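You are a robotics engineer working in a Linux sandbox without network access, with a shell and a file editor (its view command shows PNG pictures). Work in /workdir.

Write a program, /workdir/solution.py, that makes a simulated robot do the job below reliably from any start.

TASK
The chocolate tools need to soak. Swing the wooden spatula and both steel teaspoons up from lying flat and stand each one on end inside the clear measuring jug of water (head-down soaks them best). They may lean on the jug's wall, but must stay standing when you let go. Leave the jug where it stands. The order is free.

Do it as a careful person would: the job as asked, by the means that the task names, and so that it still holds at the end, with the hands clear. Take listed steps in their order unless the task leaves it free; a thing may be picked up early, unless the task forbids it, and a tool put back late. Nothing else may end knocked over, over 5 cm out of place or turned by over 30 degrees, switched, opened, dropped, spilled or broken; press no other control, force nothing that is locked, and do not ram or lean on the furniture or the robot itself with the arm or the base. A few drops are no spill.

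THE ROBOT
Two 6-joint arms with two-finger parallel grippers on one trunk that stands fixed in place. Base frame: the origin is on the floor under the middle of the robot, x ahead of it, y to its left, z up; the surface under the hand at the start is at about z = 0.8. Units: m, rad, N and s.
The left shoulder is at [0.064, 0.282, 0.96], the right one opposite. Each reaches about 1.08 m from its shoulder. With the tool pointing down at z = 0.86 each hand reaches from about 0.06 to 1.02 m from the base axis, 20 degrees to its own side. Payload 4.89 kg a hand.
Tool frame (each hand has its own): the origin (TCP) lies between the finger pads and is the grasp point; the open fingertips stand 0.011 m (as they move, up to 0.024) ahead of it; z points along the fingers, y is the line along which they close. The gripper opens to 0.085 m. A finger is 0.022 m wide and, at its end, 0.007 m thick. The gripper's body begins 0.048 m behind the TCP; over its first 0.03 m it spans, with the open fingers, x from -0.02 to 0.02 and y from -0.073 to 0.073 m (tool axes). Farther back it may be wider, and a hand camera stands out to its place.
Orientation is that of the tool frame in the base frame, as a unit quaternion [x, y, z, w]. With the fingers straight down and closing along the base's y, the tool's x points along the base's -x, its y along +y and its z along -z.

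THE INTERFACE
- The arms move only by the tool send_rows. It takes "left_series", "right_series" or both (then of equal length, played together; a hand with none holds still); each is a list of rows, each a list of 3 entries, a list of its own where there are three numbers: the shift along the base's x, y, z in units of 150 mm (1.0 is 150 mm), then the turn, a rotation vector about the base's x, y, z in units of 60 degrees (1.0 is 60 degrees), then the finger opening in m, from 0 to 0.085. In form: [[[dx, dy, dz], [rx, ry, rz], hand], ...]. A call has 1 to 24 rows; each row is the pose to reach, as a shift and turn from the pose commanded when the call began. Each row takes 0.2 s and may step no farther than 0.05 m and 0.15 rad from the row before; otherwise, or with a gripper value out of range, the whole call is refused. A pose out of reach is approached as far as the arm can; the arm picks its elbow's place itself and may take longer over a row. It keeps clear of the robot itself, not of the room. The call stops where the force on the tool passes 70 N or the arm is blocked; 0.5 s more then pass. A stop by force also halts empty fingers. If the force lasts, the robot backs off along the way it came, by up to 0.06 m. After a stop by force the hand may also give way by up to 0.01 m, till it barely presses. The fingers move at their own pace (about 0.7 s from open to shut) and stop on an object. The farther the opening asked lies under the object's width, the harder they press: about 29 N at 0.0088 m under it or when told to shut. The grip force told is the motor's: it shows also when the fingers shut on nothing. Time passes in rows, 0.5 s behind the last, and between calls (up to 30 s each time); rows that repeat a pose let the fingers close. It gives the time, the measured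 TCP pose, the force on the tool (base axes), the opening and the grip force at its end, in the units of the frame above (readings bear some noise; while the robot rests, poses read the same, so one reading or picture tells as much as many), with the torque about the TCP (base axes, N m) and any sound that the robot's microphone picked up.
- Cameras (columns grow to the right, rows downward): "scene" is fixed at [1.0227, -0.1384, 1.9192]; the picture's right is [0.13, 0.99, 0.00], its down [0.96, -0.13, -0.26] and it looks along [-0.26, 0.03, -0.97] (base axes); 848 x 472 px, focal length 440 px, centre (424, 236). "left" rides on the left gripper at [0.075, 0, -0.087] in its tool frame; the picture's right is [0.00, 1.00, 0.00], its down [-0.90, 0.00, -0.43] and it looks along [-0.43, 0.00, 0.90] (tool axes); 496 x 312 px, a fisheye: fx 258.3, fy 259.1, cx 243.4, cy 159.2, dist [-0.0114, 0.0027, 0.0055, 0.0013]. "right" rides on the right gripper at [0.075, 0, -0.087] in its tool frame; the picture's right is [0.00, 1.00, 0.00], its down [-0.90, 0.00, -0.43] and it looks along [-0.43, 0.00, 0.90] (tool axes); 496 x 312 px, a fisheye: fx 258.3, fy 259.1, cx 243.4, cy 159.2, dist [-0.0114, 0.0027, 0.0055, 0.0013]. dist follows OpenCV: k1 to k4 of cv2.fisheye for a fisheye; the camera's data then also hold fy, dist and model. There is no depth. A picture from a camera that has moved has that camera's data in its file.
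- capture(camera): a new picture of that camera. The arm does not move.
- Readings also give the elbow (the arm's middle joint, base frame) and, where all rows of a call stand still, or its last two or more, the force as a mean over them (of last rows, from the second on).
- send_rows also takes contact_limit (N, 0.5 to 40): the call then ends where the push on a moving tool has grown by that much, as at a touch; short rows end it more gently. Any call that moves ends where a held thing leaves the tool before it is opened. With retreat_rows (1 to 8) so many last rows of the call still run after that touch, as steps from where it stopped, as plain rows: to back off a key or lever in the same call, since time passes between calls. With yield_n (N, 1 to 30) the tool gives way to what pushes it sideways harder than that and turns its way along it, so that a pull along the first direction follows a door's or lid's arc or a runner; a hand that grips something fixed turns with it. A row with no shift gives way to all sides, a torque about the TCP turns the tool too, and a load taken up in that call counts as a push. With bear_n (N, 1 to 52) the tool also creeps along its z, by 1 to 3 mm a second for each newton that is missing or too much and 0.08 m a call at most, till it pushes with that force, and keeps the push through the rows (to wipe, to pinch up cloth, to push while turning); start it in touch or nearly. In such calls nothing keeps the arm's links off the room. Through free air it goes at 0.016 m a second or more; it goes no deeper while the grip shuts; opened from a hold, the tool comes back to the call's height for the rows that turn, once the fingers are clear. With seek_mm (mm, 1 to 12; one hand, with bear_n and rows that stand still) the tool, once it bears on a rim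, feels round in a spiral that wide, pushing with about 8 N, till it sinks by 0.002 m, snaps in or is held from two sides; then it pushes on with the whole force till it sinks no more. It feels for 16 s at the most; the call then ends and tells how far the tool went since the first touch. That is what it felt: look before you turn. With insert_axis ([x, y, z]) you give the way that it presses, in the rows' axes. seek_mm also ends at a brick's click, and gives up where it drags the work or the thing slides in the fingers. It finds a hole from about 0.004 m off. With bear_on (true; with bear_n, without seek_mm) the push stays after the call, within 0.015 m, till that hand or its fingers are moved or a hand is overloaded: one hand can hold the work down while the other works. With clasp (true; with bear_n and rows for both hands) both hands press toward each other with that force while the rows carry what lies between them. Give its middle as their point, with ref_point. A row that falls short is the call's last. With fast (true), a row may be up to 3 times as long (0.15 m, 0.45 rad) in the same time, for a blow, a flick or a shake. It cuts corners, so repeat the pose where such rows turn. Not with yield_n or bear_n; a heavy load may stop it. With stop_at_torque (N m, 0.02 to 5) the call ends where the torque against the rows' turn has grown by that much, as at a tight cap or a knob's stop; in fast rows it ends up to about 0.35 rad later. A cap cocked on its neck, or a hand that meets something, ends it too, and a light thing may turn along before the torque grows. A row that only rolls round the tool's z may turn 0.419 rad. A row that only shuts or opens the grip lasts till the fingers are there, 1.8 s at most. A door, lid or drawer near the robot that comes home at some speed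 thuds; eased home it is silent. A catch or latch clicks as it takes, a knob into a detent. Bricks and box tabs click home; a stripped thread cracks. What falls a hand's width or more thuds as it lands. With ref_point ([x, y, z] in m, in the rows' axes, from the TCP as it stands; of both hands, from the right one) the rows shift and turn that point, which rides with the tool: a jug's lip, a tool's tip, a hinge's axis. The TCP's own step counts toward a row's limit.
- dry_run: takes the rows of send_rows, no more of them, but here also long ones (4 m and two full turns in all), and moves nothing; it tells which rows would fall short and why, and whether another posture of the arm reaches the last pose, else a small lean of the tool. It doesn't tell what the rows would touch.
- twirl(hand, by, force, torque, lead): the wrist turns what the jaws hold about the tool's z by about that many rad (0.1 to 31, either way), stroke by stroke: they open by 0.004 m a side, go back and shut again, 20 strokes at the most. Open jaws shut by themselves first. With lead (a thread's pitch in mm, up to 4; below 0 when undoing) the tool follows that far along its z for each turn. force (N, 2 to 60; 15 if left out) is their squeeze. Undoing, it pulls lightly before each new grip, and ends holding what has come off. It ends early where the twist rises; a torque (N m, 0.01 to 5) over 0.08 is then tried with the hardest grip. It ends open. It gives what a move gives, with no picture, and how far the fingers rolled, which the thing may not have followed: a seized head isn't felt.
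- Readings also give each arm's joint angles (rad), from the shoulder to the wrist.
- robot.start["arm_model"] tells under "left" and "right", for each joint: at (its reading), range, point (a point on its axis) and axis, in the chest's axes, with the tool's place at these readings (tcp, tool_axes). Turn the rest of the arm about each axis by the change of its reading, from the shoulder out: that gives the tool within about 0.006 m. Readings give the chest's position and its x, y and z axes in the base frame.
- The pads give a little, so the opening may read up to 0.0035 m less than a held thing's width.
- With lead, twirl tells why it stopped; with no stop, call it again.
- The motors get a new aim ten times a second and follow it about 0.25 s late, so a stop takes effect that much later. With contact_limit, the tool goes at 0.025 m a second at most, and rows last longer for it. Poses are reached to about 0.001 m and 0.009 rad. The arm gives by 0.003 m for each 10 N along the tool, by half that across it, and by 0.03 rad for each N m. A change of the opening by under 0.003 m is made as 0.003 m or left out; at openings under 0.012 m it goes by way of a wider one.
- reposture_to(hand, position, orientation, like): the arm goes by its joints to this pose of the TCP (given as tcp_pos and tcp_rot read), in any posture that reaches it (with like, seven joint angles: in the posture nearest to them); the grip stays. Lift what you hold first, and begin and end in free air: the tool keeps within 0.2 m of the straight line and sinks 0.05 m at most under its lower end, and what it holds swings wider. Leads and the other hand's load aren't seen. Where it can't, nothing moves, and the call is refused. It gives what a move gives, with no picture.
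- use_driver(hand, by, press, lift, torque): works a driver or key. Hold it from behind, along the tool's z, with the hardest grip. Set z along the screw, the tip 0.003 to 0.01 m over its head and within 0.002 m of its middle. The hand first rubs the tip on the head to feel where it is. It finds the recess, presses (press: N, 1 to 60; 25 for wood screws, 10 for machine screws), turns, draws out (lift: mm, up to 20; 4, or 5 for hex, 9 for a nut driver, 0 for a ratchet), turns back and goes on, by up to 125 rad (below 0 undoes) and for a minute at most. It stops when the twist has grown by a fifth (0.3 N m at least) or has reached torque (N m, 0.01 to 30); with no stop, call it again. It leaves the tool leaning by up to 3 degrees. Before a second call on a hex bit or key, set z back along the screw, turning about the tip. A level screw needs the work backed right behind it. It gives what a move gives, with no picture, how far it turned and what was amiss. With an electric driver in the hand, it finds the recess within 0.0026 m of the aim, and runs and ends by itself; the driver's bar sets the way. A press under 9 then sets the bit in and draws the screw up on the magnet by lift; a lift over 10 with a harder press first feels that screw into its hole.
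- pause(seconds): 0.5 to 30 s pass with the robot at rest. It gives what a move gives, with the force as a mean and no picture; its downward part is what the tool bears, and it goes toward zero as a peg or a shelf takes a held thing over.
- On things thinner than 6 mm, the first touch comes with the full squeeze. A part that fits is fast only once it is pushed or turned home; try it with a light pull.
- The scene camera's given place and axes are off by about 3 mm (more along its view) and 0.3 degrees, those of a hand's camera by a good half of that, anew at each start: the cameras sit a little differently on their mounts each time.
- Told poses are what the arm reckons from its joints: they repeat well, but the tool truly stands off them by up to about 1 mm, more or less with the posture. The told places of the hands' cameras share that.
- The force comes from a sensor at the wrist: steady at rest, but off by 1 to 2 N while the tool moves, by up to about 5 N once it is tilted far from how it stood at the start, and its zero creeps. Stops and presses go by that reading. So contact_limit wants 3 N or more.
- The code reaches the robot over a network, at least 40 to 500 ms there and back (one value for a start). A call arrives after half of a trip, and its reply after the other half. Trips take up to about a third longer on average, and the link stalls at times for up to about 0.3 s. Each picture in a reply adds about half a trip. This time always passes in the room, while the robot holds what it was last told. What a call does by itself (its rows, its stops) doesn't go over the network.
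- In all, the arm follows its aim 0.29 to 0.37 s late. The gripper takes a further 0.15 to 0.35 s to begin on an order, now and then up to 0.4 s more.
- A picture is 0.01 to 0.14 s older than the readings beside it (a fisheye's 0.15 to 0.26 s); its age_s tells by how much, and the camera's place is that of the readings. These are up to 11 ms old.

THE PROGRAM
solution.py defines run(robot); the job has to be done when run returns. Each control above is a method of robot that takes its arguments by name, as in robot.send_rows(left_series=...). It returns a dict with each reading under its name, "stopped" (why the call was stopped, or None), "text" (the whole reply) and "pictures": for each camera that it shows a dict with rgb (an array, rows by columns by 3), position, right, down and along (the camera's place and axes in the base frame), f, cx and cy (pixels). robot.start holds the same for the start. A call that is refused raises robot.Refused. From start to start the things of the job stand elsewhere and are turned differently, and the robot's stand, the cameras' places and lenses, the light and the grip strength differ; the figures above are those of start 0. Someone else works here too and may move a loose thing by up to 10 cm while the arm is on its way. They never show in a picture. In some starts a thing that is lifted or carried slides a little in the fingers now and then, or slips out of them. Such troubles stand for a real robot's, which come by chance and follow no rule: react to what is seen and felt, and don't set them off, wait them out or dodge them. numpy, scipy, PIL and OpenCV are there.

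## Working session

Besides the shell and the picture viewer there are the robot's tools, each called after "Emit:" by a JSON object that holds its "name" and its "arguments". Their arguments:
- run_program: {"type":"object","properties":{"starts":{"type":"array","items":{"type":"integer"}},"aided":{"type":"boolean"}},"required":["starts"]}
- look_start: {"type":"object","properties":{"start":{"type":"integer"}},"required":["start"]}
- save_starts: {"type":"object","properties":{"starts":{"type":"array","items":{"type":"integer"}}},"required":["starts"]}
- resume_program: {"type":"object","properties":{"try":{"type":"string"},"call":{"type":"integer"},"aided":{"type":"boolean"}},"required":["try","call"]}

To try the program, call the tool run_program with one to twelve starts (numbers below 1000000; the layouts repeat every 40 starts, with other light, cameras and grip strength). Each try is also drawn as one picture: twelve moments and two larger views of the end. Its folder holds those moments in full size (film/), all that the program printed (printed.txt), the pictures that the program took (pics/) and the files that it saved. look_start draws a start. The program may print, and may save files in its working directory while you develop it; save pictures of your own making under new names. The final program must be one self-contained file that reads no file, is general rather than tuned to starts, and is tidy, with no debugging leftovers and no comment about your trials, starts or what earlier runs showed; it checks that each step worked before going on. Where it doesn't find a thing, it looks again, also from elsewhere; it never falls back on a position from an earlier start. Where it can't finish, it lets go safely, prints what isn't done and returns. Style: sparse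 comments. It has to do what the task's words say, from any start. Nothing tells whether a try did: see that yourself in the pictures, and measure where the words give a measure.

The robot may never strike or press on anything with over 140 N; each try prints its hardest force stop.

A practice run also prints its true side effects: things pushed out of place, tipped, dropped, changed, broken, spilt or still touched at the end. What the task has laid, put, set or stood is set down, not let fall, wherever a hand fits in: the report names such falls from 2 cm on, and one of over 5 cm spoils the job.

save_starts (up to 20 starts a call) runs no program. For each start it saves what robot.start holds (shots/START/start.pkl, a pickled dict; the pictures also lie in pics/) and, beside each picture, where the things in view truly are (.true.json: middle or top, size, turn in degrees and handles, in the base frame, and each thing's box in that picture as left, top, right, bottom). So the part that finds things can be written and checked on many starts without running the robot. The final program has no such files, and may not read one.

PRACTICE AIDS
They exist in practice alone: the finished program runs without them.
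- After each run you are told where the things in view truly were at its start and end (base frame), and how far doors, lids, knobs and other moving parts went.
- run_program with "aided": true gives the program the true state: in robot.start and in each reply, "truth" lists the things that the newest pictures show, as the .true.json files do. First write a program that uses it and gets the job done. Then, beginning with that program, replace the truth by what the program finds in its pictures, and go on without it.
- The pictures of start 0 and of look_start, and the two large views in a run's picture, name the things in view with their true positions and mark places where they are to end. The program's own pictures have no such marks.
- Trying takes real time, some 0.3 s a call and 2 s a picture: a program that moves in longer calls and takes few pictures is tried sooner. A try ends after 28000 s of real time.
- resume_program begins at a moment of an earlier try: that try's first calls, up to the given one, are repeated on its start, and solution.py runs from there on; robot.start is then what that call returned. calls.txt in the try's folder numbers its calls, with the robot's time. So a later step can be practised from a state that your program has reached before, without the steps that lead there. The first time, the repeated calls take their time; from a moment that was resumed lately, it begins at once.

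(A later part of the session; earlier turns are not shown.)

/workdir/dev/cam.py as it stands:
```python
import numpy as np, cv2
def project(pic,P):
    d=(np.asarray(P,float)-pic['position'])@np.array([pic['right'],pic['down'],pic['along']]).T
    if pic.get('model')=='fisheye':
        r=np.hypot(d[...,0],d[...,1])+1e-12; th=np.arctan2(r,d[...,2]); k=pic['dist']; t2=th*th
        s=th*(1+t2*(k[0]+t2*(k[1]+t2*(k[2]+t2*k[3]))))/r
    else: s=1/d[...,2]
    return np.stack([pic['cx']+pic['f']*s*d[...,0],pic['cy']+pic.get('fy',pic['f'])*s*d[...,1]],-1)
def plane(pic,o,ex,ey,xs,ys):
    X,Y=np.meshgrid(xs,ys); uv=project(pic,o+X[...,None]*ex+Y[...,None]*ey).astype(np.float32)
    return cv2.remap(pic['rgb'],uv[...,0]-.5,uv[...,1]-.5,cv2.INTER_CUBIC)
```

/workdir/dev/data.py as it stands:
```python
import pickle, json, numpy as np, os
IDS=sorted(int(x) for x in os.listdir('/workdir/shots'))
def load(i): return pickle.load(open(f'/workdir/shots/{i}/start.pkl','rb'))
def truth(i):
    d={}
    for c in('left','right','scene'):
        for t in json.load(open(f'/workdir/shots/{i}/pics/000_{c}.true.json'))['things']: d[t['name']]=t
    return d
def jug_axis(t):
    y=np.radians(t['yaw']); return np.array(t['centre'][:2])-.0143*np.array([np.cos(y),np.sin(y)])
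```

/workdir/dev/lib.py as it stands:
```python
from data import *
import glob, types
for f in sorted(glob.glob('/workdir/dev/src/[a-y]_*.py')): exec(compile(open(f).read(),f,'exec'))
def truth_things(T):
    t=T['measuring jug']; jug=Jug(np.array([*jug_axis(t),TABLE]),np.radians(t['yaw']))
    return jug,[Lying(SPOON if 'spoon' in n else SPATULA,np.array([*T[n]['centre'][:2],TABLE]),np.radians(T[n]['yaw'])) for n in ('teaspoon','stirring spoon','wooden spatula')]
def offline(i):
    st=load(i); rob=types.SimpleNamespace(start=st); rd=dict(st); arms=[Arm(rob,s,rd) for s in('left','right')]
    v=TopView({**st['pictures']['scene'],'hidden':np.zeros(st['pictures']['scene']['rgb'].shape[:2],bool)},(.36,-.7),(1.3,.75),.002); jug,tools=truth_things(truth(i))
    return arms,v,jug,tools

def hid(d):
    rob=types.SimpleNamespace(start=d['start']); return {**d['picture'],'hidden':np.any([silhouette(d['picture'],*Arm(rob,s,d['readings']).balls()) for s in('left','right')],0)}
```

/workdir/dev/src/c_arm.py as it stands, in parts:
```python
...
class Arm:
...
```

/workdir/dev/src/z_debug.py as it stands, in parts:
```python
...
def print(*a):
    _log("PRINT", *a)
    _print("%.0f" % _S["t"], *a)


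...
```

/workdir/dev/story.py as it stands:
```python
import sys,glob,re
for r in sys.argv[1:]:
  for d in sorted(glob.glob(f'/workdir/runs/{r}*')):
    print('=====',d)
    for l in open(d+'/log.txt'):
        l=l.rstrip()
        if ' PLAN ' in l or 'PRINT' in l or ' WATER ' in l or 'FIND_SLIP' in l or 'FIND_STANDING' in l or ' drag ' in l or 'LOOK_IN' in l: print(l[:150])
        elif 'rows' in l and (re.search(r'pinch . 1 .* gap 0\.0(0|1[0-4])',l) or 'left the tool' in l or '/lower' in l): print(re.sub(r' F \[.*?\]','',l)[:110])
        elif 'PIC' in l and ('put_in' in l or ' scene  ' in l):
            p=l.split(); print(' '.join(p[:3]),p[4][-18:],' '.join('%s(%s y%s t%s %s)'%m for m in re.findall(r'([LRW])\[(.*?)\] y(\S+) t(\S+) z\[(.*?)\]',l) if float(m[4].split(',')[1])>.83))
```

```bash
cd /workdir; awk '$1>330' runs/013_start0/log.txt | cut -c1-260 | head -90
```

```text
 330.9   rows put_in/let_go r 5 [0.7199, -0.1397, 0.9803] gap 0.0168 F [0.3, 2.0, -1.5]  
 332.4   rows put_in/let_go r 3 [0.7202, -0.1395, 1.0398] gap 0.0168 F [0.2, 2.2, -0.2]  
 334.9   rows put_in/let_go/look_at_jug/go r 4 [0.7427, -0.1656, 1.1309] gap 0.0851 F [0.3, 1.3, -0.6]  
 336.1 PIC 19 right put_in/let_go/look_at_jug L[0.701, -0.114, 0.872] y-45 t80 z[0.801, 0.943] J[0.713, -0.133, 0.872] y130 t0 z[0.8, 0.945] R[0.758, -0.141, 0.872] y-163 t80 z[0.801, 0.943] W[0.738, 0.145, 0.806] y-144 t0 z[0.8, 0.811]
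 336.1 FIND_JUG jug(0.724 -0.143 y129 s0.50) 0.1s
 336.1 FIND_STANDING [2.195, 0.419] 0.0s
 342.3   rows clear_hands/withdraw/park r 24 [0.5085, -0.5572, 1.1753] gap 0.0851 F [-0.7, 0.0, -0.1]  
 344.0   rows clear_hands/withdraw/park r 3 [0.4837, -0.599, 1.18] gap 0.0851 F [-0.2, 1.6, 0.1]  
 345.2 PIC 20 scene survey L[0.701, -0.114, 0.872] y-45 t80 z[0.801, 0.943] J[0.713, -0.133, 0.872] y130 t0 z[0.8, 0.945] R[0.758, -0.141, 0.872] y-163 t80 z[0.801, 0.943] W[0.738, 0.145, 0.806] y-144 t0 z[0.8, 0.811]
 345.2 FIND_JUG jug(0.716 -0.138 y129 s0.59) 0.1s
 345.2 FIND_TOOLS [spatula(0.733 0.153 y-144 s0.61), spatula(1.151 0.417 y-86 s0.47), spatula(1.237 -0.396 y-99 s0.41), spatula(1.152 0.443 y-84 s0.32)] 3.9s
 345.2 SURVEY spatula(0.733 0.153 y-144 s0.61) 6.5s
 345.2 PLAN [Grip(left u-0.035 tilt30 rev0 skew0 c0.33), None] 0.0s
 353.2   rows hover_over/go l 15 [0.7639, 0.1742, 0.9664] gap 0.0847 F [-0.1, 0.6, -2.2]  
 354.5 PIC 21 left hover_over L[0.701, -0.114, 0.872] y-45 t80 z[0.801, 0.943] J[0.713, -0.133, 0.872] y130 t0 z[0.8, 0.945] R[0.758, -0.141, 0.872] y-163 t80 z[0.801, 0.943] W[0.738, 0.145, 0.806] y-144 t0 z[0.8, 0.811]
 354.5 FIND_TOOLS [spatula(0.738 0.145 y-144 s0.73), spatula(0.641 -0.039 y91 s0.28), spatula(0.576 0.324 y-99 s0.27), spatula(0.554 0.324 y-89 s0.26)] 2.1s
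 354.5 SPOT_AGAIN spatula(0.738 0.145 y-144 s0.73) 2.1s
 358.7   rows pick_up l 4 [0.7689, 0.1677, 0.8771] gap 0.0297 F [0.3, -0.1, -1.7]  
 359.8   rows pick_up l 1 [0.7689, 0.1671, 0.8506] gap 0.0297 F [0.6, 0.9, -2.1]  
 363.6   rows pick_up l 17 [0.7688, 0.1669, 0.8255] gap 0.0297 F [-0.1, 0.8, -0.9] TOUCH 
 364.6   rows pick_up l 1 [0.7687, 0.1669, 0.8255] gap 0.0297 F [0.1, 0.6, -1.7]  
 366.1   rows pick_up l 1 [0.7688, 0.1669, 0.8264] gap 0.0119 F [-0.5, 0.5, 0.9]  
 367.6   rows pick_up l 3 [0.7682, 0.167, 0.8561] gap 0.0115 F [0.3, 0.8, -2.1]  
 369.1   rows pick_up l 3 [0.7692, 0.1671, 0.9269] gap 0.0115 F [0.3, 0.3, -2.6]  
 369.1 STAND stand(side260 [ 0.718  -0.1763  0.9933] z[-0.14 -0.78 -0.62] c0.30) 0.0s
 375.1   rows put_in/look_at_jug/go l 24 [0.6715, -0.0728, 1.109] gap 0.0115 F [-0.2, 0.4, -1.3]  
 376.2   rows put_in/look_at_jug/go l 1 [0.6701, -0.0766, 1.1114] gap 0.0115 F [0.5, 0.3, -1.4]  
 377.4 PIC 22 left put_in/look_at_jug L[0.701, -0.114, 0.872] y-45 t80 z[0.801, 0.943] J[0.713, -0.133, 0.872] y130 t0 z[0.8, 0.945] R[0.758, -0.141, 0.872] y-163 t80 z[0.801, 0.943] W[0.678, -0.062, 1.072] y60 t39 z[0.973, 1.171]
 377.4 FIND_JUG jug(0.722 -0.143 y69 s0.50) 0.1s
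 377.4 FIND_SLIP [0.002, 0.047] 0.0s
 377.4 STAND stand(side260 [ 0.7164 -0.1766  0.9961] z[-0.13 -0.75 -0.65] c0.30) 0.0s
 380.5   rows put_in/go l 8 [0.7158, -0.1771, 1.1656] gap 0.0115 F [0.1, -0.4, -0.8]  
 387.6   rows put_in/lower l 8 [0.7162, -0.1761, 1.0124] gap 0.0115 F [-0.6, -0.9, -0.6]  
 392.3   rows put_in/lower l 24 [0.7169, -0.1768, 0.9908] gap 0.0115 F [-0.9, -0.1, 0.6] TOUCH 
 393.6 PIC 23 left put_in/lower L[0.701, -0.115, 0.872] y-45 t79 z[0.801, 0.943] J[0.713, -0.133, 0.872] y130 t0 z[0.8, 0.945] R[0.757, -0.141, 0.872] y-163 t79 z[0.801, 0.943] W[0.715, -0.19, 0.95] y80 t79 z[0.803, 1.097]
 397.3   rows put_in l 12 [0.7163, -0.1767, 1.1648] gap 0.0115 F [0.6, -0.3, -0.9]  
 397.3 STAND stand(side200 [ 0.6521 -0.1687  0.9904] z[ 0.85  0.31 -0.42] c2.74) 0.0s
 402.5   rows put_in/look_at_jug/go l 21 [0.6662, -0.0778, 1.1212] gap 0.0115 F [0.3, -0.1, -0.8]  
 403.8 PIC 24 left put_in/look_at_jug L[0.701, -0.115, 0.872] y-45 t79 z[0.801, 0.943] J[0.713, -0.133, 0.872] y130 t0 z[0.8, 0.945] R[0.757, -0.141, 0.872] y-163 t79 z[0.801, 0.943] W[0.651, -0.084, 1.081] y-160 t39 z[0.981, 1.181]
 403.8 FIND_JUG jug(0.721 -0.145 y42 s0.53) 0.1s
 403.8 FIND_SLIP [0.0, 0.009] 0.0s
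 403.8 STAND stand(side200 [ 0.651 -0.17   0.988] z[ 0.87  0.32 -0.38] c2.77) 0.0s
 407.4   rows put_in/go l 11 [0.6512, -0.1702, 1.1571] gap 0.0115 F [2.0, -1.9, 2.1]  
 414.4   rows put_in/lower l 8 [0.6514, -0.1699, 1.0037] gap 0.0115 F [2.5, -2.2, 2.5]  
 418.6   rows put_in/lower l 23 [0.6509, -0.1697, 0.9858] gap 0.0115 F [2.0, -2.2, 3.4] TOUCH 
 419.8 PIC 25 left put_in/lower L[0.701, -0.115, 0.872] y-45 t79 z[0.801, 0.943] J[0.713, -0.133, 0.872] y130 t0 z[0.8, 0.945] R[0.757, -0.141, 0.872] y-163 t79 z[0.801, 0.943] W[0.675, -0.161, 0.951] y20 t97 z[0.803, 1.1]
 421.3   rows put_in/let_go l 1 [0.651, -0.1697, 0.9858] gap 0.0115 F [1.7, -2.3, 2.9]  
 423.0   rows put_in/let_go l 1 [0.651, -0.1696, 0.9858] gap 0.0455 F [2.0, -1.9, 2.6]  
 424.7   rows put_in/let_go l 6 [0.6032, -0.1873, 1.0143] gap 0.0455 F [1.9, -1.9, 2.3]  
 424.7 PRINT Trying again: the left hand did not arrive (out of reach)
 426.2   rows clear_hands/withdraw/park l 24 [0.6516, -0.1939, 1.0219] gap 0.0808 F [33.4, 0.0, -12.4] stopped in row 2 (left hand): the force on the tool passed its limit at 266 N (the readings are from after the 
 426.2 PRINT Backing off: the left hand did not arrive (stopped in row 2 (left hand): the force on the tool passed its limit at 266 N (the readings are from after the stop); the commanded pose is now the measured one)
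 429.1   rows clear_hands l 3 [0.737, -0.1896, 0.9064] gap 0.0224 F [3.9, -14.9, -17.6] stopped in row 2 (left hand): the force on the tool passed its limit at 392 N (the readings are from after the 
 433.1   rows clear_hands/withdraw l 6 [0.8717, -0.0431, 0.9229] gap 0.0308 F [82.8, 4.5, 0.6] stopped in row 1 (left hand): the force on the tool passed its limit at 216 N (the readings are from after the 
 436.2   rows clear_hands/withdraw/park l 24 [0.8778, 0.0412, 0.9438] gap 0.0245 F [64.2, -7.4, 23.8] stopped in row 3 (left hand): the force on the tool passed its limit at 145 N (the readings are from after the 
 436.2 PRINT Backing off: the left hand did not arrive (stopped in row 3 (left hand): the force on the tool passed its limit at 145 N (the readings are from after the stop); the commanded pose is now the measured one)
 437.6   rows clear_hands l 3 [0.8822, 0.096, 0.9908] gap 0.0336 F [12.2, 38.9, 58.4] stopped in row 3 (left hand): the force on the tool passed its limit at 125 N (the readings are from after the 
 439.2   rows clear_hands/withdraw/park l 24 [0.9395, 0.1181, 1.008] gap 0.0325 F [-0.3, 0.1, 6.6] stopped in row 2 (left hand): the force on the tool passed its limit at 244 N (the readings are from after the 
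 439.2 PRINT Backing off: the left hand did not arrive (stopped in row 2 (left hand): the force on the tool passed its limit at 244 N (the readings are from after the stop); the commanded pose is now the measured one)
 440.8   rows clear_hands l 3 [0.926, 0.1287, 1.0254] gap 0.0815 F [12.8, 22.7, 20.8] stopped in row 3 (left hand): the arm was blocked (arm near the robot's body); the commanded pose is now the m 
 442.7 PIC 26 scene survey L[0.823, 0.225, 0.856] y-73 t50 z[0.796, 0.915] J[0.814, 0.234, 0.872] y101 t0 z[0.8, 0.945] R[0.821, 0.215, 0.856] y-162 t52 z[0.796, 0.915] W[0.856, 0.212, 0.93] y166 t58 z[0.798, 1.061]
 442.7 FIND_JUG jug(1.167 -0.433 y96 s0.26) 0.1s
 449.9   rows survey/find_jug/sweep/overlook/go/park l 22 [0.9197, 0.4084, 1.1191] gap 0.0213 F [21.5, 24.2, 9.3] stopped in row 4 (left hand): the force on the tool passed its limit at 126 N (the readings are from after the 
 451.1   rows survey/find_jug/sweep/overlook/go l 24 [0.952, 0.4057, 1.138] gap 0.0255 F [16.6, 2.4, 5.2] stopped in row 3 (left hand): the force on the tool passed its limit at 111 N (the readings are from after the 
 452.8   rows survey/find_jug/sweep/overlook/go l 24 [0.9849, 0.4285, 1.1208] gap 0.0476 F [0.6, -8.9, -2.9] stopped in row 4 (left hand): the force on the tool passed its limit at 299 N (the readings are from after the 
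 458.1   rows survey/find_jug/sweep/overlook/go/park l 22 [0.4627, 0.6126, 1.166] gap 0.0851 F [0.5, 0.7, -0.3]  
 462.6   rows survey/find_jug/sweep/overlook/go l 13 [0.8217, 0.3181, 1.1406] gap 0.0851 F [-0.6, 0.5, -1.0]  
 463.8 PIC 27 left survey/find_jug/sweep/overlook L[0.83, 0.221, 0.855] y-64 t49 z[0.797, 0.914] J[0.822, 0.229, 0.872] y109 t0 z[0.8, 0.945] R[0.831, 0.212, 0.856] y-153 t51 z[0.796, 0.915] W[0.862, 0.197, 0.93] y159 t57 z[0.801, 1.058]
 463.8 FIND_JUG jug(0.826 0.214 y108 s0.47) 0.1s
 467.5   rows survey/find_jug/look_at_jug/go l 5 [0.7974, 0.2217, 1.1289] gap 0.0851 F [-0.7, 0.4, -0.2]  
 468.7 PIC 28 left survey/find_jug/look_at_jug L[0.83, 0.221, 0.855] y-64 t49 z[0.797, 0.914] J[0.822, 0.229, 0.872] y109 t0 z[0.8, 0.945] R[0.831, 0.212, 0.856] y-153 t51 z[0.796, 0.915] W[0.862, 0.197, 0.93] y159 t57 z[0.801, 1.058]
 468.7 FIND_JUG jug(0.826 0.215 y327 s0.46) 0.1s
 468.7 FIND_TOOLS [spatula(1.150 0.417 y-87 s0.48), spatula(1.237 -0.396 y-99 s0.40), spatula(0.574 -0.172 y91 s0.37), spatula(0.432 -0.334 y90 s0.33)] 2.3s
 468.7 SURVEY spatula(1.150 0.417 y-87 s0.48) 71.7s
 468.7 PLAN [None, None] 0.8s
 468.7 PRINT Trying again: no spatula to take hold of at [1.15 0.42 0.8 ]
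 476.2   rows clear_hands/withdraw/park l 14 [0.4831, 0.5991, 1.1802] gap 0.0851 F [0.0, 0.3, -1.1]  
 477.4 PIC 29 scene survey L[0.83, 0.221, 0.855] y-64 t49 z[0.797, 0.914] J[0.822, 0.229, 0.872] y109 t0 z[0.8, 0.945] R[0.831, 0.212, 0.856] y-153 t51 z[0.796, 0.915] W[0.862, 0.197, 0.93] y159 t57 z[0.801, 1.058]
 477.4 FIND_JUG jug(0.824 0.224 y108 s0.43) 0.1s
 482.4   rows survey/find_jug/look_at_jug/go l 14 [0.7951, 0.2308, 1.129] gap 0.0851 F [-0.2, -0.2, 0.2]  
 483.6 PIC 30 left survey/find_jug/look_at_jug L[0.83, 0.221, 0.855] y-64 t49 z[0.797, 0.914] J[0.822, 0.229, 0.872] y109 t0 z[0.8, 0.945] R[0.831, 0.212, 0.856] y-153 t51 z[0.796, 0.915] W[0.862, 0.197, 0.93] y159 t57 z[0.801, 1.058]
 483.6 FIND_JUG jug(0.826 0.215 y108 s0.45) 0.1s
 483.6 FIND_TOOLS [spatula(1.151 0.416 y-86 s0.47), spatula(1.237 -0.396 y-99 s0.40), spatula(0.911 0.274 y-159 s0.32), spatula(0.438 -0.377 y-85 s0.32)] 3.1s
 490.9   rows survey/sweep/overlook/go/park l 14 [0.4838, 0.5988, 1.1808] gap 0.0851 F [0.5, 0.4, -0.1]  
 493.8   rows survey/sweep/overlook/go r 10 [0.6519, -0.3211, 1.1402] gap 0.0851 F [-1.3, 0.8, -0.4]  
 495.1 PIC 31 right survey/sweep/overlook L[0.83, 0.221, 0.855] y-64 t49 z[0.797, 0.914] J[0.822, 0.229, 0.872] y109 t0 z[0.8, 0.945] R[0.831, 0.212, 0.856] y-153 t51 z[0.796, 0.915] W[0.862, 0.197, 0.93] y159 t57 z[0.801, 1.058]
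 495.1 FIND_TOOLS [spatula(0.578 -0.224 y91 s0.29), spatula(0.579 -0.351 y-90 s0.29), spatula(0.579 -0.319 y90 s0.28), spatula(0.578 -0.201 y91 s0.27)] 2.2s
 500.7   rows survey/sweep/overlook/go/park r 10 [0.4833, -0.5995, 1.1804] gap 0.0851 F [-0.6, 1.3, -0.5]  
 504.8   rows survey/sweep/overlook/go l 16 [0.6668, 0.0658, 1.1399] gap 0.0851 F [-0.5, 0.3, -1.3]  
 506.0 PIC 32 left survey/sweep/overlook L[0.83, 0.221, 0.855] y-64 t49 z[0.797, 0.914] J[0.822, 0.229, 0.872] y109 t0 z[0.8, 0.945] R[0.831, 0.212, 0.856] y-153 t51 z[0.796, 0.915] W[0.862, 0.197, 0.93] y159 t57 z[0.801, 1.058]
```

View /workdir/runs/013_start0/film.png

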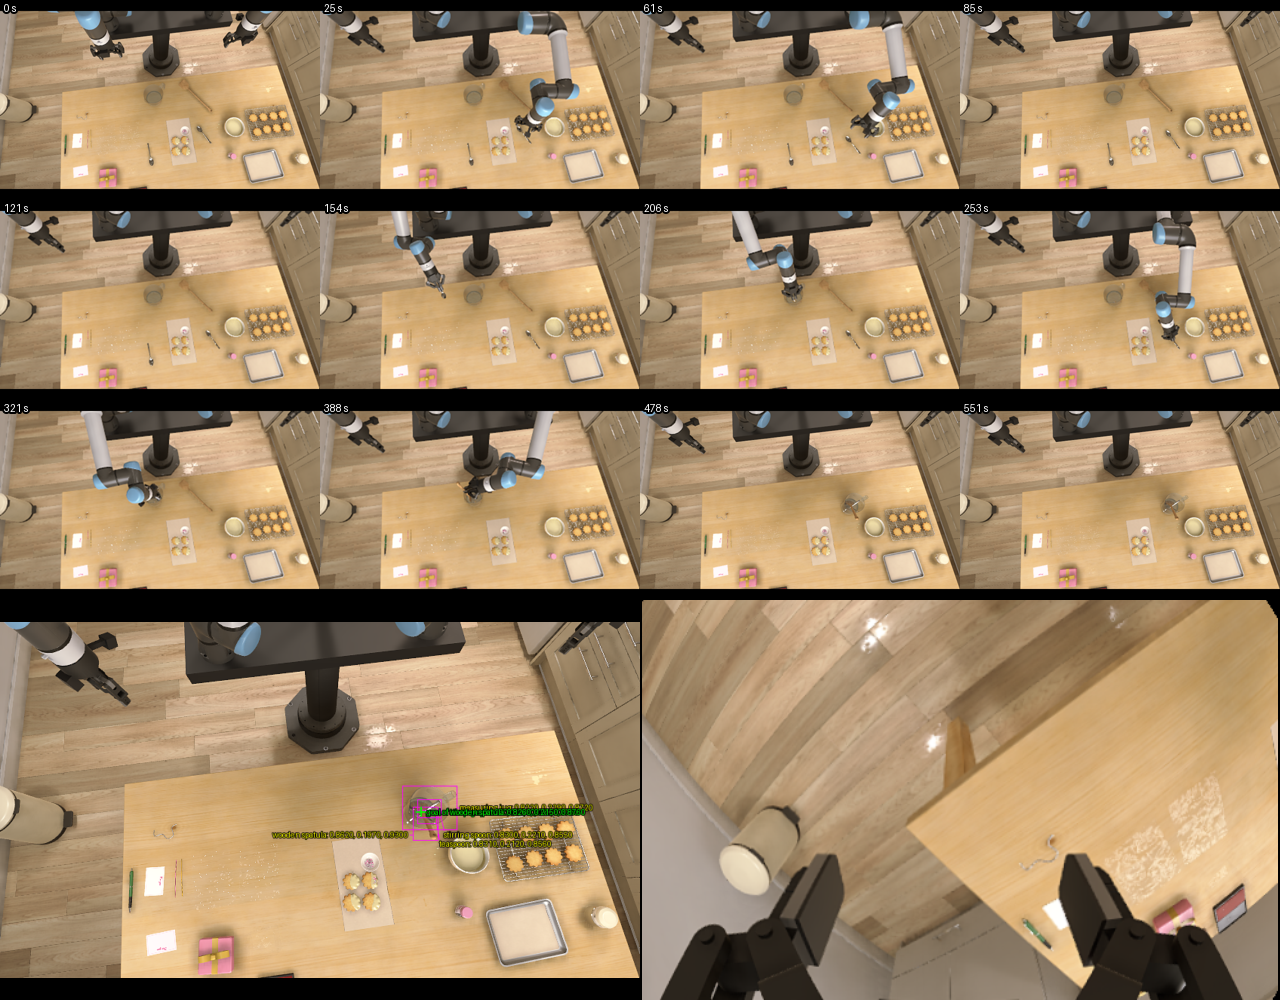

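```bash
cd /workdir; ls runs/013_start0 | head -80 | tr '\n' ' '; echo; sed -n 165,190p runs/013_start0/calls.txt | cut -c1-400; cd dev; python - <<'E'
from lib import *
np.set_printoptions(precision=3,suppress=True,linewidth=200)
for n in (22,23,24,25,26):
    d=pickle.load(open(f'/workdir/runs/013_start0/c{n:03d}.pkl','rb'))
    r=d['readings']; rob=types.SimpleNamespace(start=d['start']); a=Arm(rob,'left',r)
    print(n,d['tag'],r['left_joint angles'],a.joints,r['left_elbow'],r['left_tcp_pos'])
print(a.limits); print(d['start']['arm_model']['left'])
E
```

```text
c001.pkl c002.pkl c003.pkl c004.pkl c005.pkl c006.pkl c007.pkl c008.pkl c009.pkl c010.pkl c011.pkl c012.pkl c013.pkl c014.pkl c015.pkl c016.pkl c017.pkl c018.pkl c019.pkl c020.pkl c021.pkl c022.pkl c023.pkl c024.pkl c025.pkl c026.pkl c027.pkl c028.pkl c029.pkl c030.pkl c031.pkl c032.pkl c033.pkl c034.pkl c035.pkl c036.pkl c037.pkl calls.txt film film.png log.txt pics printed.txt solution.py 
165 414.4 s send_rows
166 418.6 s send_rows
167 419.8 s pause
168 420.0 s capture
169 421.3 s send_rows
170 423.0 s send_rows
171 424.7 s send_rows
172 426.2 s send_rows
173 429.1 s send_rows
174 433.1 s send_rows
175 436.2 s send_rows
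176 437.6 s send_rows
177 439.2 s send_rows
178 440.8 s send_rows
179 442.7 s pause
180 445.6 s capture
181 449.9 s send_rows
182 451.1 s send_rows
183 452.8 s send_rows
184 458.1 s send_rows
185 462.6 s send_rows
186 463.8 s pause
187 464.1 s capture
188 467.5 s send_rows
189 468.7 s pause
190 468.9 s capture
22 put_in/look_at_jug [0.466, 0.74, 0.0, 0.632, 1.361, 1.424, -1.63] [ 0.466  0.74   0.629  1.359  1.424 -1.63 ] [0.3129, 0.2849, 1.274] [0.6701, -0.0766, 1.1115]
23 put_in/lower [0.377, 0.855, 0.0, 1.007, 2.093, 0.738, -1.262] [ 0.377  0.854  1.008  2.092  0.738 -1.263] [0.3548, 0.295, 1.2391] [0.7168, -0.1769, 0.9908]
24 put_in/look_at_jug [0.555, 0.679, 0.0, 0.74, 1.517, 1.695, 0.895] [0.554 0.679 0.738 1.516 1.693 0.895] [0.283, 0.2731, 1.2909] [0.6662, -0.0779, 1.121]
25 put_in/lower [0.876, 0.929, 0.0, 1.176, 2.796, 2.621, 0.813] [0.876 0.929 1.176 2.794 2.622 0.813] [0.2731, 0.154, 1.215] [0.651, -0.1697, 0.9858]
26 survey [0.361, 1.068, 0.003, 0.297, 2.264, 2.958, 1.906] [0.364 1.084 0.267 2.256 2.961 1.899] [0.406, 0.282, 1.165] [0.8952, 0.2137, 1.2963]
[[-2.967  2.967]
 [-1.658  1.955]
 [ 0.035  2.862]
 [-1.152  4.765]
 [-2.967  2.967]
 [-3.054  3.054]]
{'at': [-0.02967, 0.06702, 0.0, 1.45159, 1.51774, 1.57062, -0.02862], 'range': [[-2.96706, 2.96706], [-1.65806, 1.95477], [0.0, 0.0], [0.03491, 2.86234], [-1.15192, 4.76475], [-2.96706, 2.96706], [-3.05433, 3.05433]], 'point': [[0.06, 0.42, 0.0], [0.0641, 0.2821, 0.0], [0.0641, 0.2821, 0.0], [0.0887, 0.4138, 0.424], [0.48, 0.4255, 0.4445], [0.4837, 0.2985, 0.4445], [0.5836, 0.3015, 0.3444]], 'axis': [[0.0, 0.0, -1.0], [-0.0297, 0.9996, 0.0], [0.0, 0.0, 0.0], [-0.0297, 0.9996, 0.0], [0.0297, -0.9996, 0.0], [0.9996, 0.0297, -0.0009], [0.0009, 0.0002, 1.0]], 'slides': [False, False, False, False, False, False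, False], 'tcp': [0.5835, 0.3015, 0.2023], 'tool_axes': [[-1.0, -0.0011, 0.0009], [-0.0011, 1.0, -0.0002], [-0.0009, -0.0002, -1.0]]}
```

```bash
cd /workdir; awk '$1>300 && $1<460' runs/013_start3/log.txt | cut -c1-230 | head -90; cat dev/sheet.py dev/tops.py
```

```text
 303.0   rows put_in/lower r 8 [0.7318, -0.3027, 0.9372] gap 0.0075 F [-0.8, 1.2, -0.4]  
 307.5   rows put_in/lower r 23 [0.7327, -0.3024, 0.9163] gap 0.0075 F [-1.1, 1.0, 0.2] TOUCH 
 308.6 PIC 19 right put_in/lower L[0.727, -0.311, 0.873] y70 t83 z[0.802, 0.944] J[0.746, -0.274, 0.872] y82 t0 z[0.8, 0.945] R[0.779, -0.289, 0.872] y-171 t79 z[0.801, 0.943] W[0.622, 0.422, 0.806] y-86 t0 z[0.8, 0.811]
 309.8   rows put_in/let_go r 1 [0.7327, -0.3024, 0.9163] gap 0.0075 F [-1.0, 1.2, -0.1]  
 311.1   rows put_in/let_go r 1 [0.7327, -0.3024, 0.9163] gap 0.0165 F [-1.0, 1.4, -0.2]  
 312.9   rows put_in/let_go r 5 [0.7394, -0.2891, 0.9724] gap 0.0165 F [-0.6, 1.3, -0.6]  
 314.1   rows put_in/let_go r 2 [0.7396, -0.2889, 1.0322] gap 0.0165 F [-0.9, 1.1, -0.9]  
 315.9   rows put_in/let_go/look_at_jug/go r 5 [0.7579, -0.2573, 1.1309] gap 0.0849 F [0.0, 0.6, -0.8]  
 317.0 PIC 20 right put_in/let_go/look_at_jug L[0.723, -0.317, 0.871] y64 t77 z[0.801, 0.942] J[0.746, -0.274, 0.872] y82 t0 z[0.8, 0.945] R[0.779, -0.289, 0.872] y-171 t79 z[0.801, 0.943] W[0.622, 0.422, 0.806] y-86 t0 z[0.8, 0.8
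 317.0 FIND_JUG jug(0.743 -0.285 y81 s0.48) 0.1s
 317.0 FIND_STANDING [4.132, 0.688] 0.0s
 320.9   rows clear_hands/withdraw/park r 14 [0.4833, -0.5997, 1.1804] gap 0.0849 F [0.1, -0.1, -0.1]  
 322.0 PIC 21 scene survey L[0.723, -0.317, 0.871] y64 t77 z[0.801, 0.942] J[0.746, -0.274, 0.872] y82 t0 z[0.8, 0.945] R[0.779, -0.289, 0.872] y-171 t79 z[0.801, 0.943] W[0.622, 0.422, 0.806] y-86 t0 z[0.8, 0.811]
 322.0 FIND_JUG jug(0.742 -0.277 y84 s0.57) 0.1s
 322.0 FIND_TOOLS [spatula(0.617 0.430 y-86 s0.62), spatula(1.151 0.476 y-85 s0.42), spatula(1.234 0.643 y175 s0.23), spatula(1.019 0.124 y-172 s0.23)] 3.6s
 322.0 SURVEY spatula(0.617 0.430 y-86 s0.62) 6.0s
 322.0 PLAN [Grip(left u-0.035 tilt50 rev0 skew0 c0.00), None] 0.0s
 329.2   rows hover_over/go l 13 [0.6135, 0.4772, 0.9642] gap 0.0852 F [-0.6, 1.4, -0.5]  
 330.3 PIC 22 left hover_over L[0.723, -0.317, 0.871] y64 t77 z[0.801, 0.942] J[0.746, -0.274, 0.872] y82 t0 z[0.8, 0.945] R[0.779, -0.289, 0.872] y-171 t79 z[0.801, 0.943] W[0.622, 0.422, 0.806] y-86 t0 z[0.8, 0.811]
 330.3 FIND_TOOLS [spatula(0.628 0.419 y-89 s0.62), spatula(0.509 0.429 y-80 s0.32), spatula(0.627 0.493 y-86 s0.31), spatula(0.361 0.251 y48 s0.30)] 2.0s
 330.3 SPOT_AGAIN spatula(0.628 0.419 y-89 s0.62) 2.0s
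 334.1   rows pick_up l 4 [0.6274, 0.4661, 0.8739] gap 0.0297 F [-0.3, 1.7, -1.1]  
 335.0   rows pick_up l 1 [0.6276, 0.4653, 0.8492] gap 0.0297 F [-0.9, 1.1, -0.2]  
 338.7   rows pick_up l 17 [0.6277, 0.4659, 0.8235] gap 0.0297 F [-0.1, 1.4, 0.7] TOUCH 
 339.7   rows pick_up l 1 [0.6277, 0.4659, 0.8235] gap 0.0297 F [-0.6, 1.5, -0.2]  
 341.2   rows pick_up l 1 [0.6278, 0.4661, 0.824] gap 0.012 F [-0.5, 1.7, -0.2]  
 342.6   rows pick_up l 3 [0.6275, 0.4658, 0.8539] gap 0.012 F [-0.7, 1.2, -1.2]  
 344.0   rows pick_up l 3 [0.6274, 0.4657, 0.9242] gap 0.012 F [-0.7, 1.2, -0.9]  
 344.0 STAND stand(side120 [ 0.7064 -0.2211  0.9968] z[ 0.37 -0.64 -0.67] c0.03) 0.0s
 344.0 PRINT Trying again: the jug is not where it seemed
 345.2   rows clear_hands/withdraw/lay_down/go l 2 [0.6279, 0.4661, 0.9643] gap 0.012 F [-0.7, 1.2, -1.2]  
 346.8   rows clear_hands/withdraw/lay_down l 4 [0.6279, 0.4661, 0.8544] gap 0.012 F [-0.7, 1.5, -1.0]  
 351.1   rows clear_hands/withdraw/lay_down/set_down l 19 [0.6275, 0.466, 0.8242] gap 0.012 F [-0.6, 1.3, -0.4] TOUCH 
 352.1   rows clear_hands/withdraw/lay_down/set_down l 1 [0.6274, 0.4659, 0.825] gap 0.012 F [-0.3, 1.5, -0.6]  
 353.6   rows clear_hands/withdraw/lay_down/set_down l 1 [0.6274, 0.4659, 0.8251] gap 0.0345 F [-0.3, 1.4, -0.9]  
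 354.8   rows clear_hands/withdraw/lay_down/set_down l 2 [0.6271, 0.4658, 0.8653] gap 0.0345 F [-0.6, 1.2, -0.4]  
 358.0   rows clear_hands/withdraw/park l 12 [0.4839, 0.5989, 1.1798] gap 0.0852 F [0.3, 0.5, 0.3]  
 359.1 PIC 23 scene survey L[0.723, -0.317, 0.871] y64 t77 z[0.801, 0.942] J[0.746, -0.274, 0.872] y82 t0 z[0.8, 0.945] R[0.779, -0.289, 0.872] y-171 t79 z[0.801, 0.943] W[0.626, 0.422, 0.806] y-90 t20 z[0.79, 0.821]
 359.1 FIND_JUG jug(0.742 -0.278 y84 s0.57) 0.1s
 362.9   rows survey/find_jug/look_at_jug/go r 11 [0.7128, -0.2837, 1.1302] gap 0.0849 F [0.5, 0.5, -0.2]  
 364.0 PIC 24 right survey/find_jug/look_at_jug L[0.723, -0.317, 0.871] y64 t77 z[0.801, 0.942] J[0.746, -0.274, 0.872] y82 t0 z[0.8, 0.945] R[0.779, -0.289, 0.872] y-171 t79 z[0.801, 0.943] W[0.626, 0.422, 0.806] y-90 t20 z[0.79,
 364.0 FIND_JUG jug(0.744 -0.291 y84 s0.47) 0.1s
 364.0 FIND_TOOLS [spatula(0.621 0.432 y-89 s0.69), spatula(1.151 0.476 y-85 s0.42), spatula(0.625 0.451 y-91 s0.35), spatula(1.010 -0.016 y8 s0.29)] 2.8s
 364.0 SURVEY spatula(0.621 0.432 y-89 s0.69) 11.5s
 364.0 PLAN [Grip(left u-0.035 tilt50 rev0 skew0 c0.00), None] 0.0s
 370.4   rows hover_over/go/park r 11 [0.483, -0.5997, 1.1805] gap 0.0849 F [0.4, 0.8, -0.4]  
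 373.6   rows hover_over/go l 12 [0.6195, 0.4787, 0.9638] gap 0.0852 F [-0.9, 1.5, -0.7]  
 374.7 PIC 25 left hover_over L[0.723, -0.317, 0.871] y64 t77 z[0.801, 0.942] J[0.746, -0.274, 0.872] y82 t0 z[0.8, 0.945] R[0.779, -0.289, 0.872] y-171 t79 z[0.801, 0.943] W[0.626, 0.422, 0.806] y-90 t20 z[0.79, 0.821]
 374.7 FIND_TOOLS [spatula(0.638 0.418 y-88 s0.58), spatula(0.635 0.439 y-91 s0.39), spatula(0.635 0.488 y-89 s0.36), spatula(0.363 0.252 y47 s0.34)] 1.7s
 374.7 SPOT_AGAIN spatula(0.638 0.418 y-88 s0.58) 1.7s
 378.9   rows pick_up l 4 [0.6359, 0.4639, 0.874] gap 0.03 F [-0.2, 1.5, -0.5]  
 379.8   rows pick_up l 1 [0.636, 0.4638, 0.8493] gap 0.03 F [-0.3, 1.5, -0.7]  
 382.8   rows pick_up l 17 [0.6362, 0.4645, 0.8308] gap 0.03 F [-0.3, 1.3, -0.7] TOUCH 
 382.8 PRINT Trying again: the fingers did not meet the table
 384.8   rows clear_hands/withdraw l 6 [0.6357, 0.4643, 0.9082] gap 0.03 F [-0.5, 1.5, -1.0]  
 388.0   rows clear_hands/withdraw/park l 12 [0.4838, 0.5986, 1.1808] gap 0.0852 F [-0.6, 0.1, 0.3]  
 389.1 PIC 26 scene survey L[0.723, -0.317, 0.871] y64 t77 z[0.801, 0.942] J[0.746, -0.274, 0.872] y82 t0 z[0.8, 0.945] R[0.779, -0.289, 0.872] y-171 t79 z[0.801, 0.943] W[0.627, 0.422, 0.806] y-90 t20 z[0.79, 0.821]
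 389.1 FIND_JUG jug(0.742 -0.278 y81 s0.57) 0.1s
 389.1 FIND_TOOLS [spatula(0.622 0.431 y-90 s0.68), spatula(1.152 0.476 y-85 s0.42), spatula(1.043 0.340 y1 s0.29), spatula(1.010 -0.015 y8 s0.28)] 3.1s
 389.1 SURVEY spatula(0.622 0.431 y-90 s0.68) 5.5s
 389.1 PLAN [Grip(left u-0.035 tilt40 rev0 skew0 c0.17), None] 0.0s
 395.8   rows hover_over/go l 11 [0.6223, 0.4736, 0.9658] gap 0.0852 F [-0.6, 1.2, -1.3]  
 396.9 PIC 27 left hover_over L[0.723, -0.317, 0.871] y64 t77 z[0.801, 0.942] J[0.746, -0.274, 0.872] y82 t0 z[0.8, 0.945] R[0.779, -0.289, 0.872] y-171 t79 z[0.801, 0.943] W[0.627, 0.422, 0.806] y-90 t20 z[0.79, 0.821]
 396.9 FIND_TOOLS [spatula(0.633 0.420 y-93 s0.60), spatula(0.635 0.442 y-93 s0.43), spatula(0.575 0.526 y-97 s0.39), spatula(0.637 0.487 y-90 s0.34)] 1.7s
 396.9 SPOT_AGAIN spatula(0.633 0.420 y-93 s0.60) 1.7s
 401.0   rows pick_up l 4 [0.6356, 0.4628, 0.8755] gap 0.0303 F [-0.8, 1.2, 0.0]  
 402.0   rows pick_up l 1 [0.6353, 0.4613, 0.851] gap 0.0303 F [-0.2, 1.3, -0.2]  
 405.6   rows pick_up l 17 [0.6357, 0.462, 0.8251] gap 0.0303 F [-0.6, 1.0, 0.4] TOUCH 
 406.6   rows pick_up l 1 [0.6357, 0.462, 0.8251] gap 0.0303 F [-0.4, 0.8, -0.3]  
 408.2   rows pick_up l 1 [0.6356, 0.4621, 0.8256] gap 0.0117 F [-0.4, 0.9, 0.2]  
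 409.5   rows pick_up l 3 [0.6354, 0.462, 0.8556] gap 0.0117 F [-0.1, 1.3, -1.3]  
 410.9   rows pick_up l 3 [0.6361, 0.4622, 0.9262] gap 0.0117 F [-0.1, 1.3, -1.0]  
 410.9 STAND stand(side120 [ 0.7066 -0.2263  0.9922] z[ 0.42 -0.73 -0.53] c0.03) 0.0s
 410.9 PRINT Trying again: the jug is not where it seemed
 412.1   rows clear_hands/withdraw/lay_down/go l 2 [0.6359, 0.4621, 0.9654] gap 0.0117 F [-0.7, 0.9, -1.6]  
 413.7   rows clear_hands/withdraw/lay_down l 4 [0.6362, 0.4622, 0.856] gap 0.0117 F [-0.3, 1.1, -0.6]  
 417.9   rows clear_hands/withdraw/lay_down/set_down l 19 [0.636, 0.4623, 0.8257] gap 0.0117 F [-0.8, 1.0, 0.4] TOUCH 
 418.9   rows clear_hands/withdraw/lay_down/set_down l 1 [0.635, 0.4622, 0.8265] gap 0.0117 F [0.0, 1.3, -0.6]  
 420.5   rows clear_hands/withdraw/lay_down/set_down l 1 [0.635, 0.4622, 0.8266] gap 0.0345 F [-0.6, 1.4, -0.3]  
 421.7   rows clear_hands/withdraw/lay_down/set_down l 2 [0.6355, 0.4622, 0.8672] gap 0.0345 F [-0.3, 1.1, -0.6]  
 424.7   rows clear_hands/withdraw/park l 11 [0.4835, 0.5992, 1.1793] gap 0.0852 F [0.2, 0.6, -0.1]  
 425.7 PIC 28 scene survey L[0.723, -0.317, 0.871] y64 t77 z[0.801, 0.942] J[0.746, -0.274, 0.872] y82 t0 z[0.8, 0.945] R[0.779, -0.289, 0.872] y-171 t79 z[0.801, 0.943] W[0.634, 0.422, 0.806] y-93 t0 z[0.8, 0.811]
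 425.7 FIND_JUG jug(0.742 -0.278 y84 s0.57) 0.1s
 430.6   rows survey/find_jug/look_at_jug/go r 11 [0.712, -0.285, 1.1302] gap 0.0849 F [0.2, 0.5, -0.2]  
 431.7 PIC 29 right survey/find_jug/look_at_jug L[0.723, -0.317, 0.871] y64 t77 z[0.801, 0.942] J[0.746, -0.274, 0.872] y82 t0 z[0.8, 0.945] R[0.779, -0.289, 0.872] y-171 t79 z[0.801, 0.943] W[0.634, 0.422, 0.806] y-93 t0 z[0.8, 0
 431.7 FIND_JUG jug(0.743 -0.291 y81 s0.48) 0.1s
 431.7 FIND_TOOLS [spatula(0.628 0.431 y-93 s0.62), spatula(1.150 0.476 y-85 s0.42), spatula(1.019 0.125 y-172 s0.24), spatula(1.233 0.642 y176 s0.23)] 3.1s
 431.7 SURVEY spatula(0.628 0.431 y-93 s0.62) 12.6s
 431.7 PLAN [Grip(left u-0.035 tilt40 rev0 skew0 c0.17), None] 0.0s
 438.4   rows hover_over/go/park r 11 [0.4839, -0.5988, 1.1801] gap 0.0849 F [0.6, 0.1, -0.3]  
import sys,pickle,numpy as np,cv2
from PIL import Image
from cam import project
run=sys.argv[1]; out=[]
import glob
run=glob.glob(f'/workdir/runs/{run}*')[0]
for n in sys.argv[2:]:
    d=pickle.load(open(f'{run}/c{int(n):03d}.pkl','rb')); im=d['picture']['rgb']
    if d['camera']=='scene':
        p=d['picture']; c=np.array(d['truth']['J']['centre']) if 'J' in d['truth'] else np.array([.72,-.14,.87]); v=c-p['position']; z=v@p['along']
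        u,w=int(p['cx']+p['f']*(v@p['right'])/z),int(p['cy']+p['f']*(v@p['down'])/z)
        im=cv2.resize(im[max(0,w-52):w+52,max(0,u-83):u+83],(496,312),interpolation=cv2.INTER_CUBIC)
    im=im.copy(); cv2.putText(im,f"{n} {d['tag']}",(4,14),0,.45,(255,0,0),1); out.append(im)
while len(out)%3: out.append(out[0]*0)
Image.fromarray(np.vstack([np.hstack(out[i:i+3]) for i in range(0,len(out),3)])).save('z.png')
from lib import *
from PIL import Image
import sys
ims=[]
for r in sorted(glob.glob('/workdir/runs/'+sys.argv[1]+'*')):
    for f in sorted(glob.glob(r+'/c*.pkl')):
        d=pickle.load(open(f,'rb'))
        if not d['tag'].endswith(sys.argv[2]): continue
        p=d['picture']; u,v=project(p,np.array([*jug_axis(d['truth']['J']),.9])).astype(int)
        im=cv2.getRectSubPix(p['rgb'],(170,170),(float(u),float(v))); im=cv2.resize(im,(300,300),interpolation=cv2.INTER_CUBIC)
        cv2.putText(im,f[18:-4],(3,13),0,.45,(255,0,0),1); ims.append(im)
while len(ims)%6: ims.append(ims[0]*0)
Image.fromarray(np.vstack([np.hstack(ims[i:i+6]) for i in range(0,len(ims),6)])).save('z.png')
```

```bash
cd /workdir; python dev/story.py 013_start10 | cut -c1-200; grep -n "FIND_STANDING" runs/013_*/log.txt; cd dev; python sheet.py 013_start0 22 23 25 19 24 21
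```

```text
===== /workdir/runs/013_start10
   9.6 FORCED PLAN [Press(left u0.046 tilt48 rev0 skew36 c0.34), teaspoon(0.983 0.250 y-19 s1.00)]
  55.0 FORCED PLAN [Press(right u0.046 tilt56 rev0 skew96 c0.43), teaspoon(1.010 -0.132 y-58 s1.00)]
  88.6 FORCED PLAN [Press(left u0.046 tilt35 rev0 skew0 c0.23), teaspoon(0.955 0.277 y-18 s1.00)]
 121.3 PLAN [Grip(left u-0.033 tilt51 rev0 skew0 c0.00), None] 0.0s
154.0 PIC 10 put_in/look_at_jug L(0.775, -0.061, 1.041 y-170 t62 0.976, 1.106)
 154.0 FIND_SLIP [-0.003, 0.037] 0.0s
 163.8   rows put_in/lower l 8 [0.8353, -0.1418, 0.9368] gap 0.008
 168.4   rows put_in/lower l 24 [0.8352, -0.1419, 0.916] gap 0.008 TOUCH
169.4 PIC 11 put_in/lower L(0.844, -0.15, 0.873 y139 t84 0.803, 0.943)
 175.2 PRINT Trying again: the jug is not where it seemed
 187.1 PLAN [Grip(right u-0.030 tilt48 rev1 skew-50 c1.88), teaspoon(0.757 -0.360 y300 s1.00)] 1.9s
 231.5 PLAN [Grip(right u-0.033 tilt56 rev0 skew0 c0.00), None] 0.1s
 240.2 PLAN [Grip(right u-0.033 tilt56 rev0 skew0 c0.00), None] 0.0s
261.6 PIC 17 put_in/look_at_jug L(0.85, -0.155, 0.872 y140 t78 0.802, 0.942) R(0.739, -0.154, 1.043 y-95 t67 0.975, 1.111)
 261.6 FIND_SLIP [0.0, 0.019] 0.1s
 263.4 PRINT Trying again: the teaspoon has rolled in the fingers
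 284.6 PLAN [Grip(right u-0.033 tilt56 rev0 skew0 c0.00), None] 0.0s
317.3 PIC 20 put_in/look_at_jug L(0.85, -0.155, 0.872 y140 t78 0.802, 0.942) R(0.737, -0.153, 1.042 y-104 t66 0.975, 1.11)
 317.3 FIND_SLIP [0.001, 0.021] 0.0s
 325.9   rows put_in/lower r 8 [0.8252, -0.1131, 0.9408] gap 0.008
 330.2   rows put_in/lower r 23 [0.825, -0.1138, 0.921] gap 0.008 TOUCH
331.3 PIC 21 put_in/lower L(0.85, -0.155, 0.872 y140 t78 0.802, 0.942) R(0.827, -0.104, 0.873 y-117 t84 0.802, 0.944)
338.9 PIC 22 let_go/look_at_jug L(0.85, -0.155, 0.872 y140 t78 0.802, 0.942) R(0.827, -0.097, 0.872 y-105 t78 0.801, 0.942)
 338.9 FIND_STANDING [1.462, 0.616] 0.0s
 369.7 PLAN [Grip(left u-0.003 tilt0 rev0 skew0 c0.27), teaspoon(0.757 0.280 y60 s1.00)] 1.5s
 381.4 PRINT Trying again: no teaspoon to take hold of at [0.75 0.16 0.8 ]
 412.4 PLAN [Grip(left u-0.003 tilt0 rev0 skew0 c0.29), teaspoon(0.757 0.280 y60 s1.00)] 1.4s
 424.2 PRINT Trying again: no teaspoon to take hold of at [0.71 0.14 0.8 ]
 475.7 PLAN [Grip(right u-0.035 tilt50 rev0 skew-10 c0.07), None] 0.0s
511.9 PIC 42 put_in/look_at_jug L(0.85, -0.155, 0.872 y140 t78 0.802, 0.942) R(0.827, -0.097, 0.872 y-105 t78 0.801, 0.942) W(0.759, -0.07, 1.106 y-159 t59 0.974, 1.238)
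 511.9 FIND_SLIP [-0.002, -0.003] 0.0s
 521.3   rows put_in/lower r 8 [0.7549, -0.1566, 1.0103] gap 0.0118
 524.7   rows put_in/lower r 23 [0.7546, -0.1567, 0.996] gap 0.0118 TOUCH
525.7 PIC 43 put_in/lower L(0.85, -0.155, 0.872 y140 t78 0.802, 0.942) R(0.827, -0.097, 0.872 y-105 t78 0.801, 0.942) W(0.778, -0.148, 0.951 y18 t98 0.803, 1.099)
531.2 PIC 44 put_in/let_go L(0.849, -0.155, 0.872 y140 t78 0.802, 0.942) R(0.827, -0.097, 0.872 y-105 t78 0.801, 0.942) W(0.776, -0.15, 0.951 y20 t99 0.802, 1.099)
 531.2 FIND_STANDING [3.524, 0.948] 0.0s
 588.1 FIND_STANDING [-0.631, 0.388] 0.1s
 588.1 PRINT Trying again: no tool in sight on the table
 592.3 PRINT The spatula and both teaspoons stand in the jug.
592.3 PIC 52 L[0.849, L(0.849, -0.155, 0.872 y140 t78 0.802, 0.942) R(0.827, -0.097, 0.872 y-105 t78 0.801, 0.942) W(0.776, -0.15, 0.951 y20 t99 0.802, 1.099)
runs/013_start0/log.txt:114: 221.4 FIND_STANDING [0.109, 0.796] 0.0s
runs/013_start0/log.txt:171: 336.1 FIND_STANDING [2.195, 0.419] 0.0s
runs/013_start0/log.txt:272: 545.3 FIND_STANDING [-0.489, 0.950] 0.0s
runs/013_start10/log.txt:195: 338.9 FIND_STANDING [1.462, 0.616] 0.0s
runs/013_start10/log.txt:301: 531.2 FIND_STANDING [3.524, 0.948] 0.0s
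runs/013_start10/log.txt:328: 588.1 FIND_STANDING [-0.631, 0.388] 0.1s
runs/013_start15/log.txt:133: 225.2 FIND_STANDING [0.178, 0.782] 0.0s
runs/013_start15/log.txt:208: 347.5 FIND_STANDING [4.515, 0.727] 0.0s
runs/013_start15/log.txt:259: 430.3 FIND_STANDING [2.252, 0.952] 0.1s
runs/013_start17/log.txt:115: 205.8 FIND_STANDING [-0.029, 0.783] 0.0s
runs/013_start17/log.txt:171: 303.4 FIND_STANDING [2.154, 0.624] 0.0s
runs/013_start17/log.txt:224: 399.4 FIND_STANDING [4.291, 0.949] 0.1s
runs/013_start18/log.txt:117: 229.9 FIND_STANDING [5.841, 0.931] 0.1s
runs/013_start18/log.txt:172: 329.2 FIND_STANDING [3.940, 0.662] 0.0s
runs/013_start18/log.txt:204: 387.1 FIND_STANDING [1.708, 0.958] 0.0s
runs/013_start3/log.txt:114: 205.2 FIND_STANDING [0.021, 0.804] 0.0s
runs/013_start3/log.txt:176: 317.0 FIND_STANDING [4.132, 0.688] 0.0s
```

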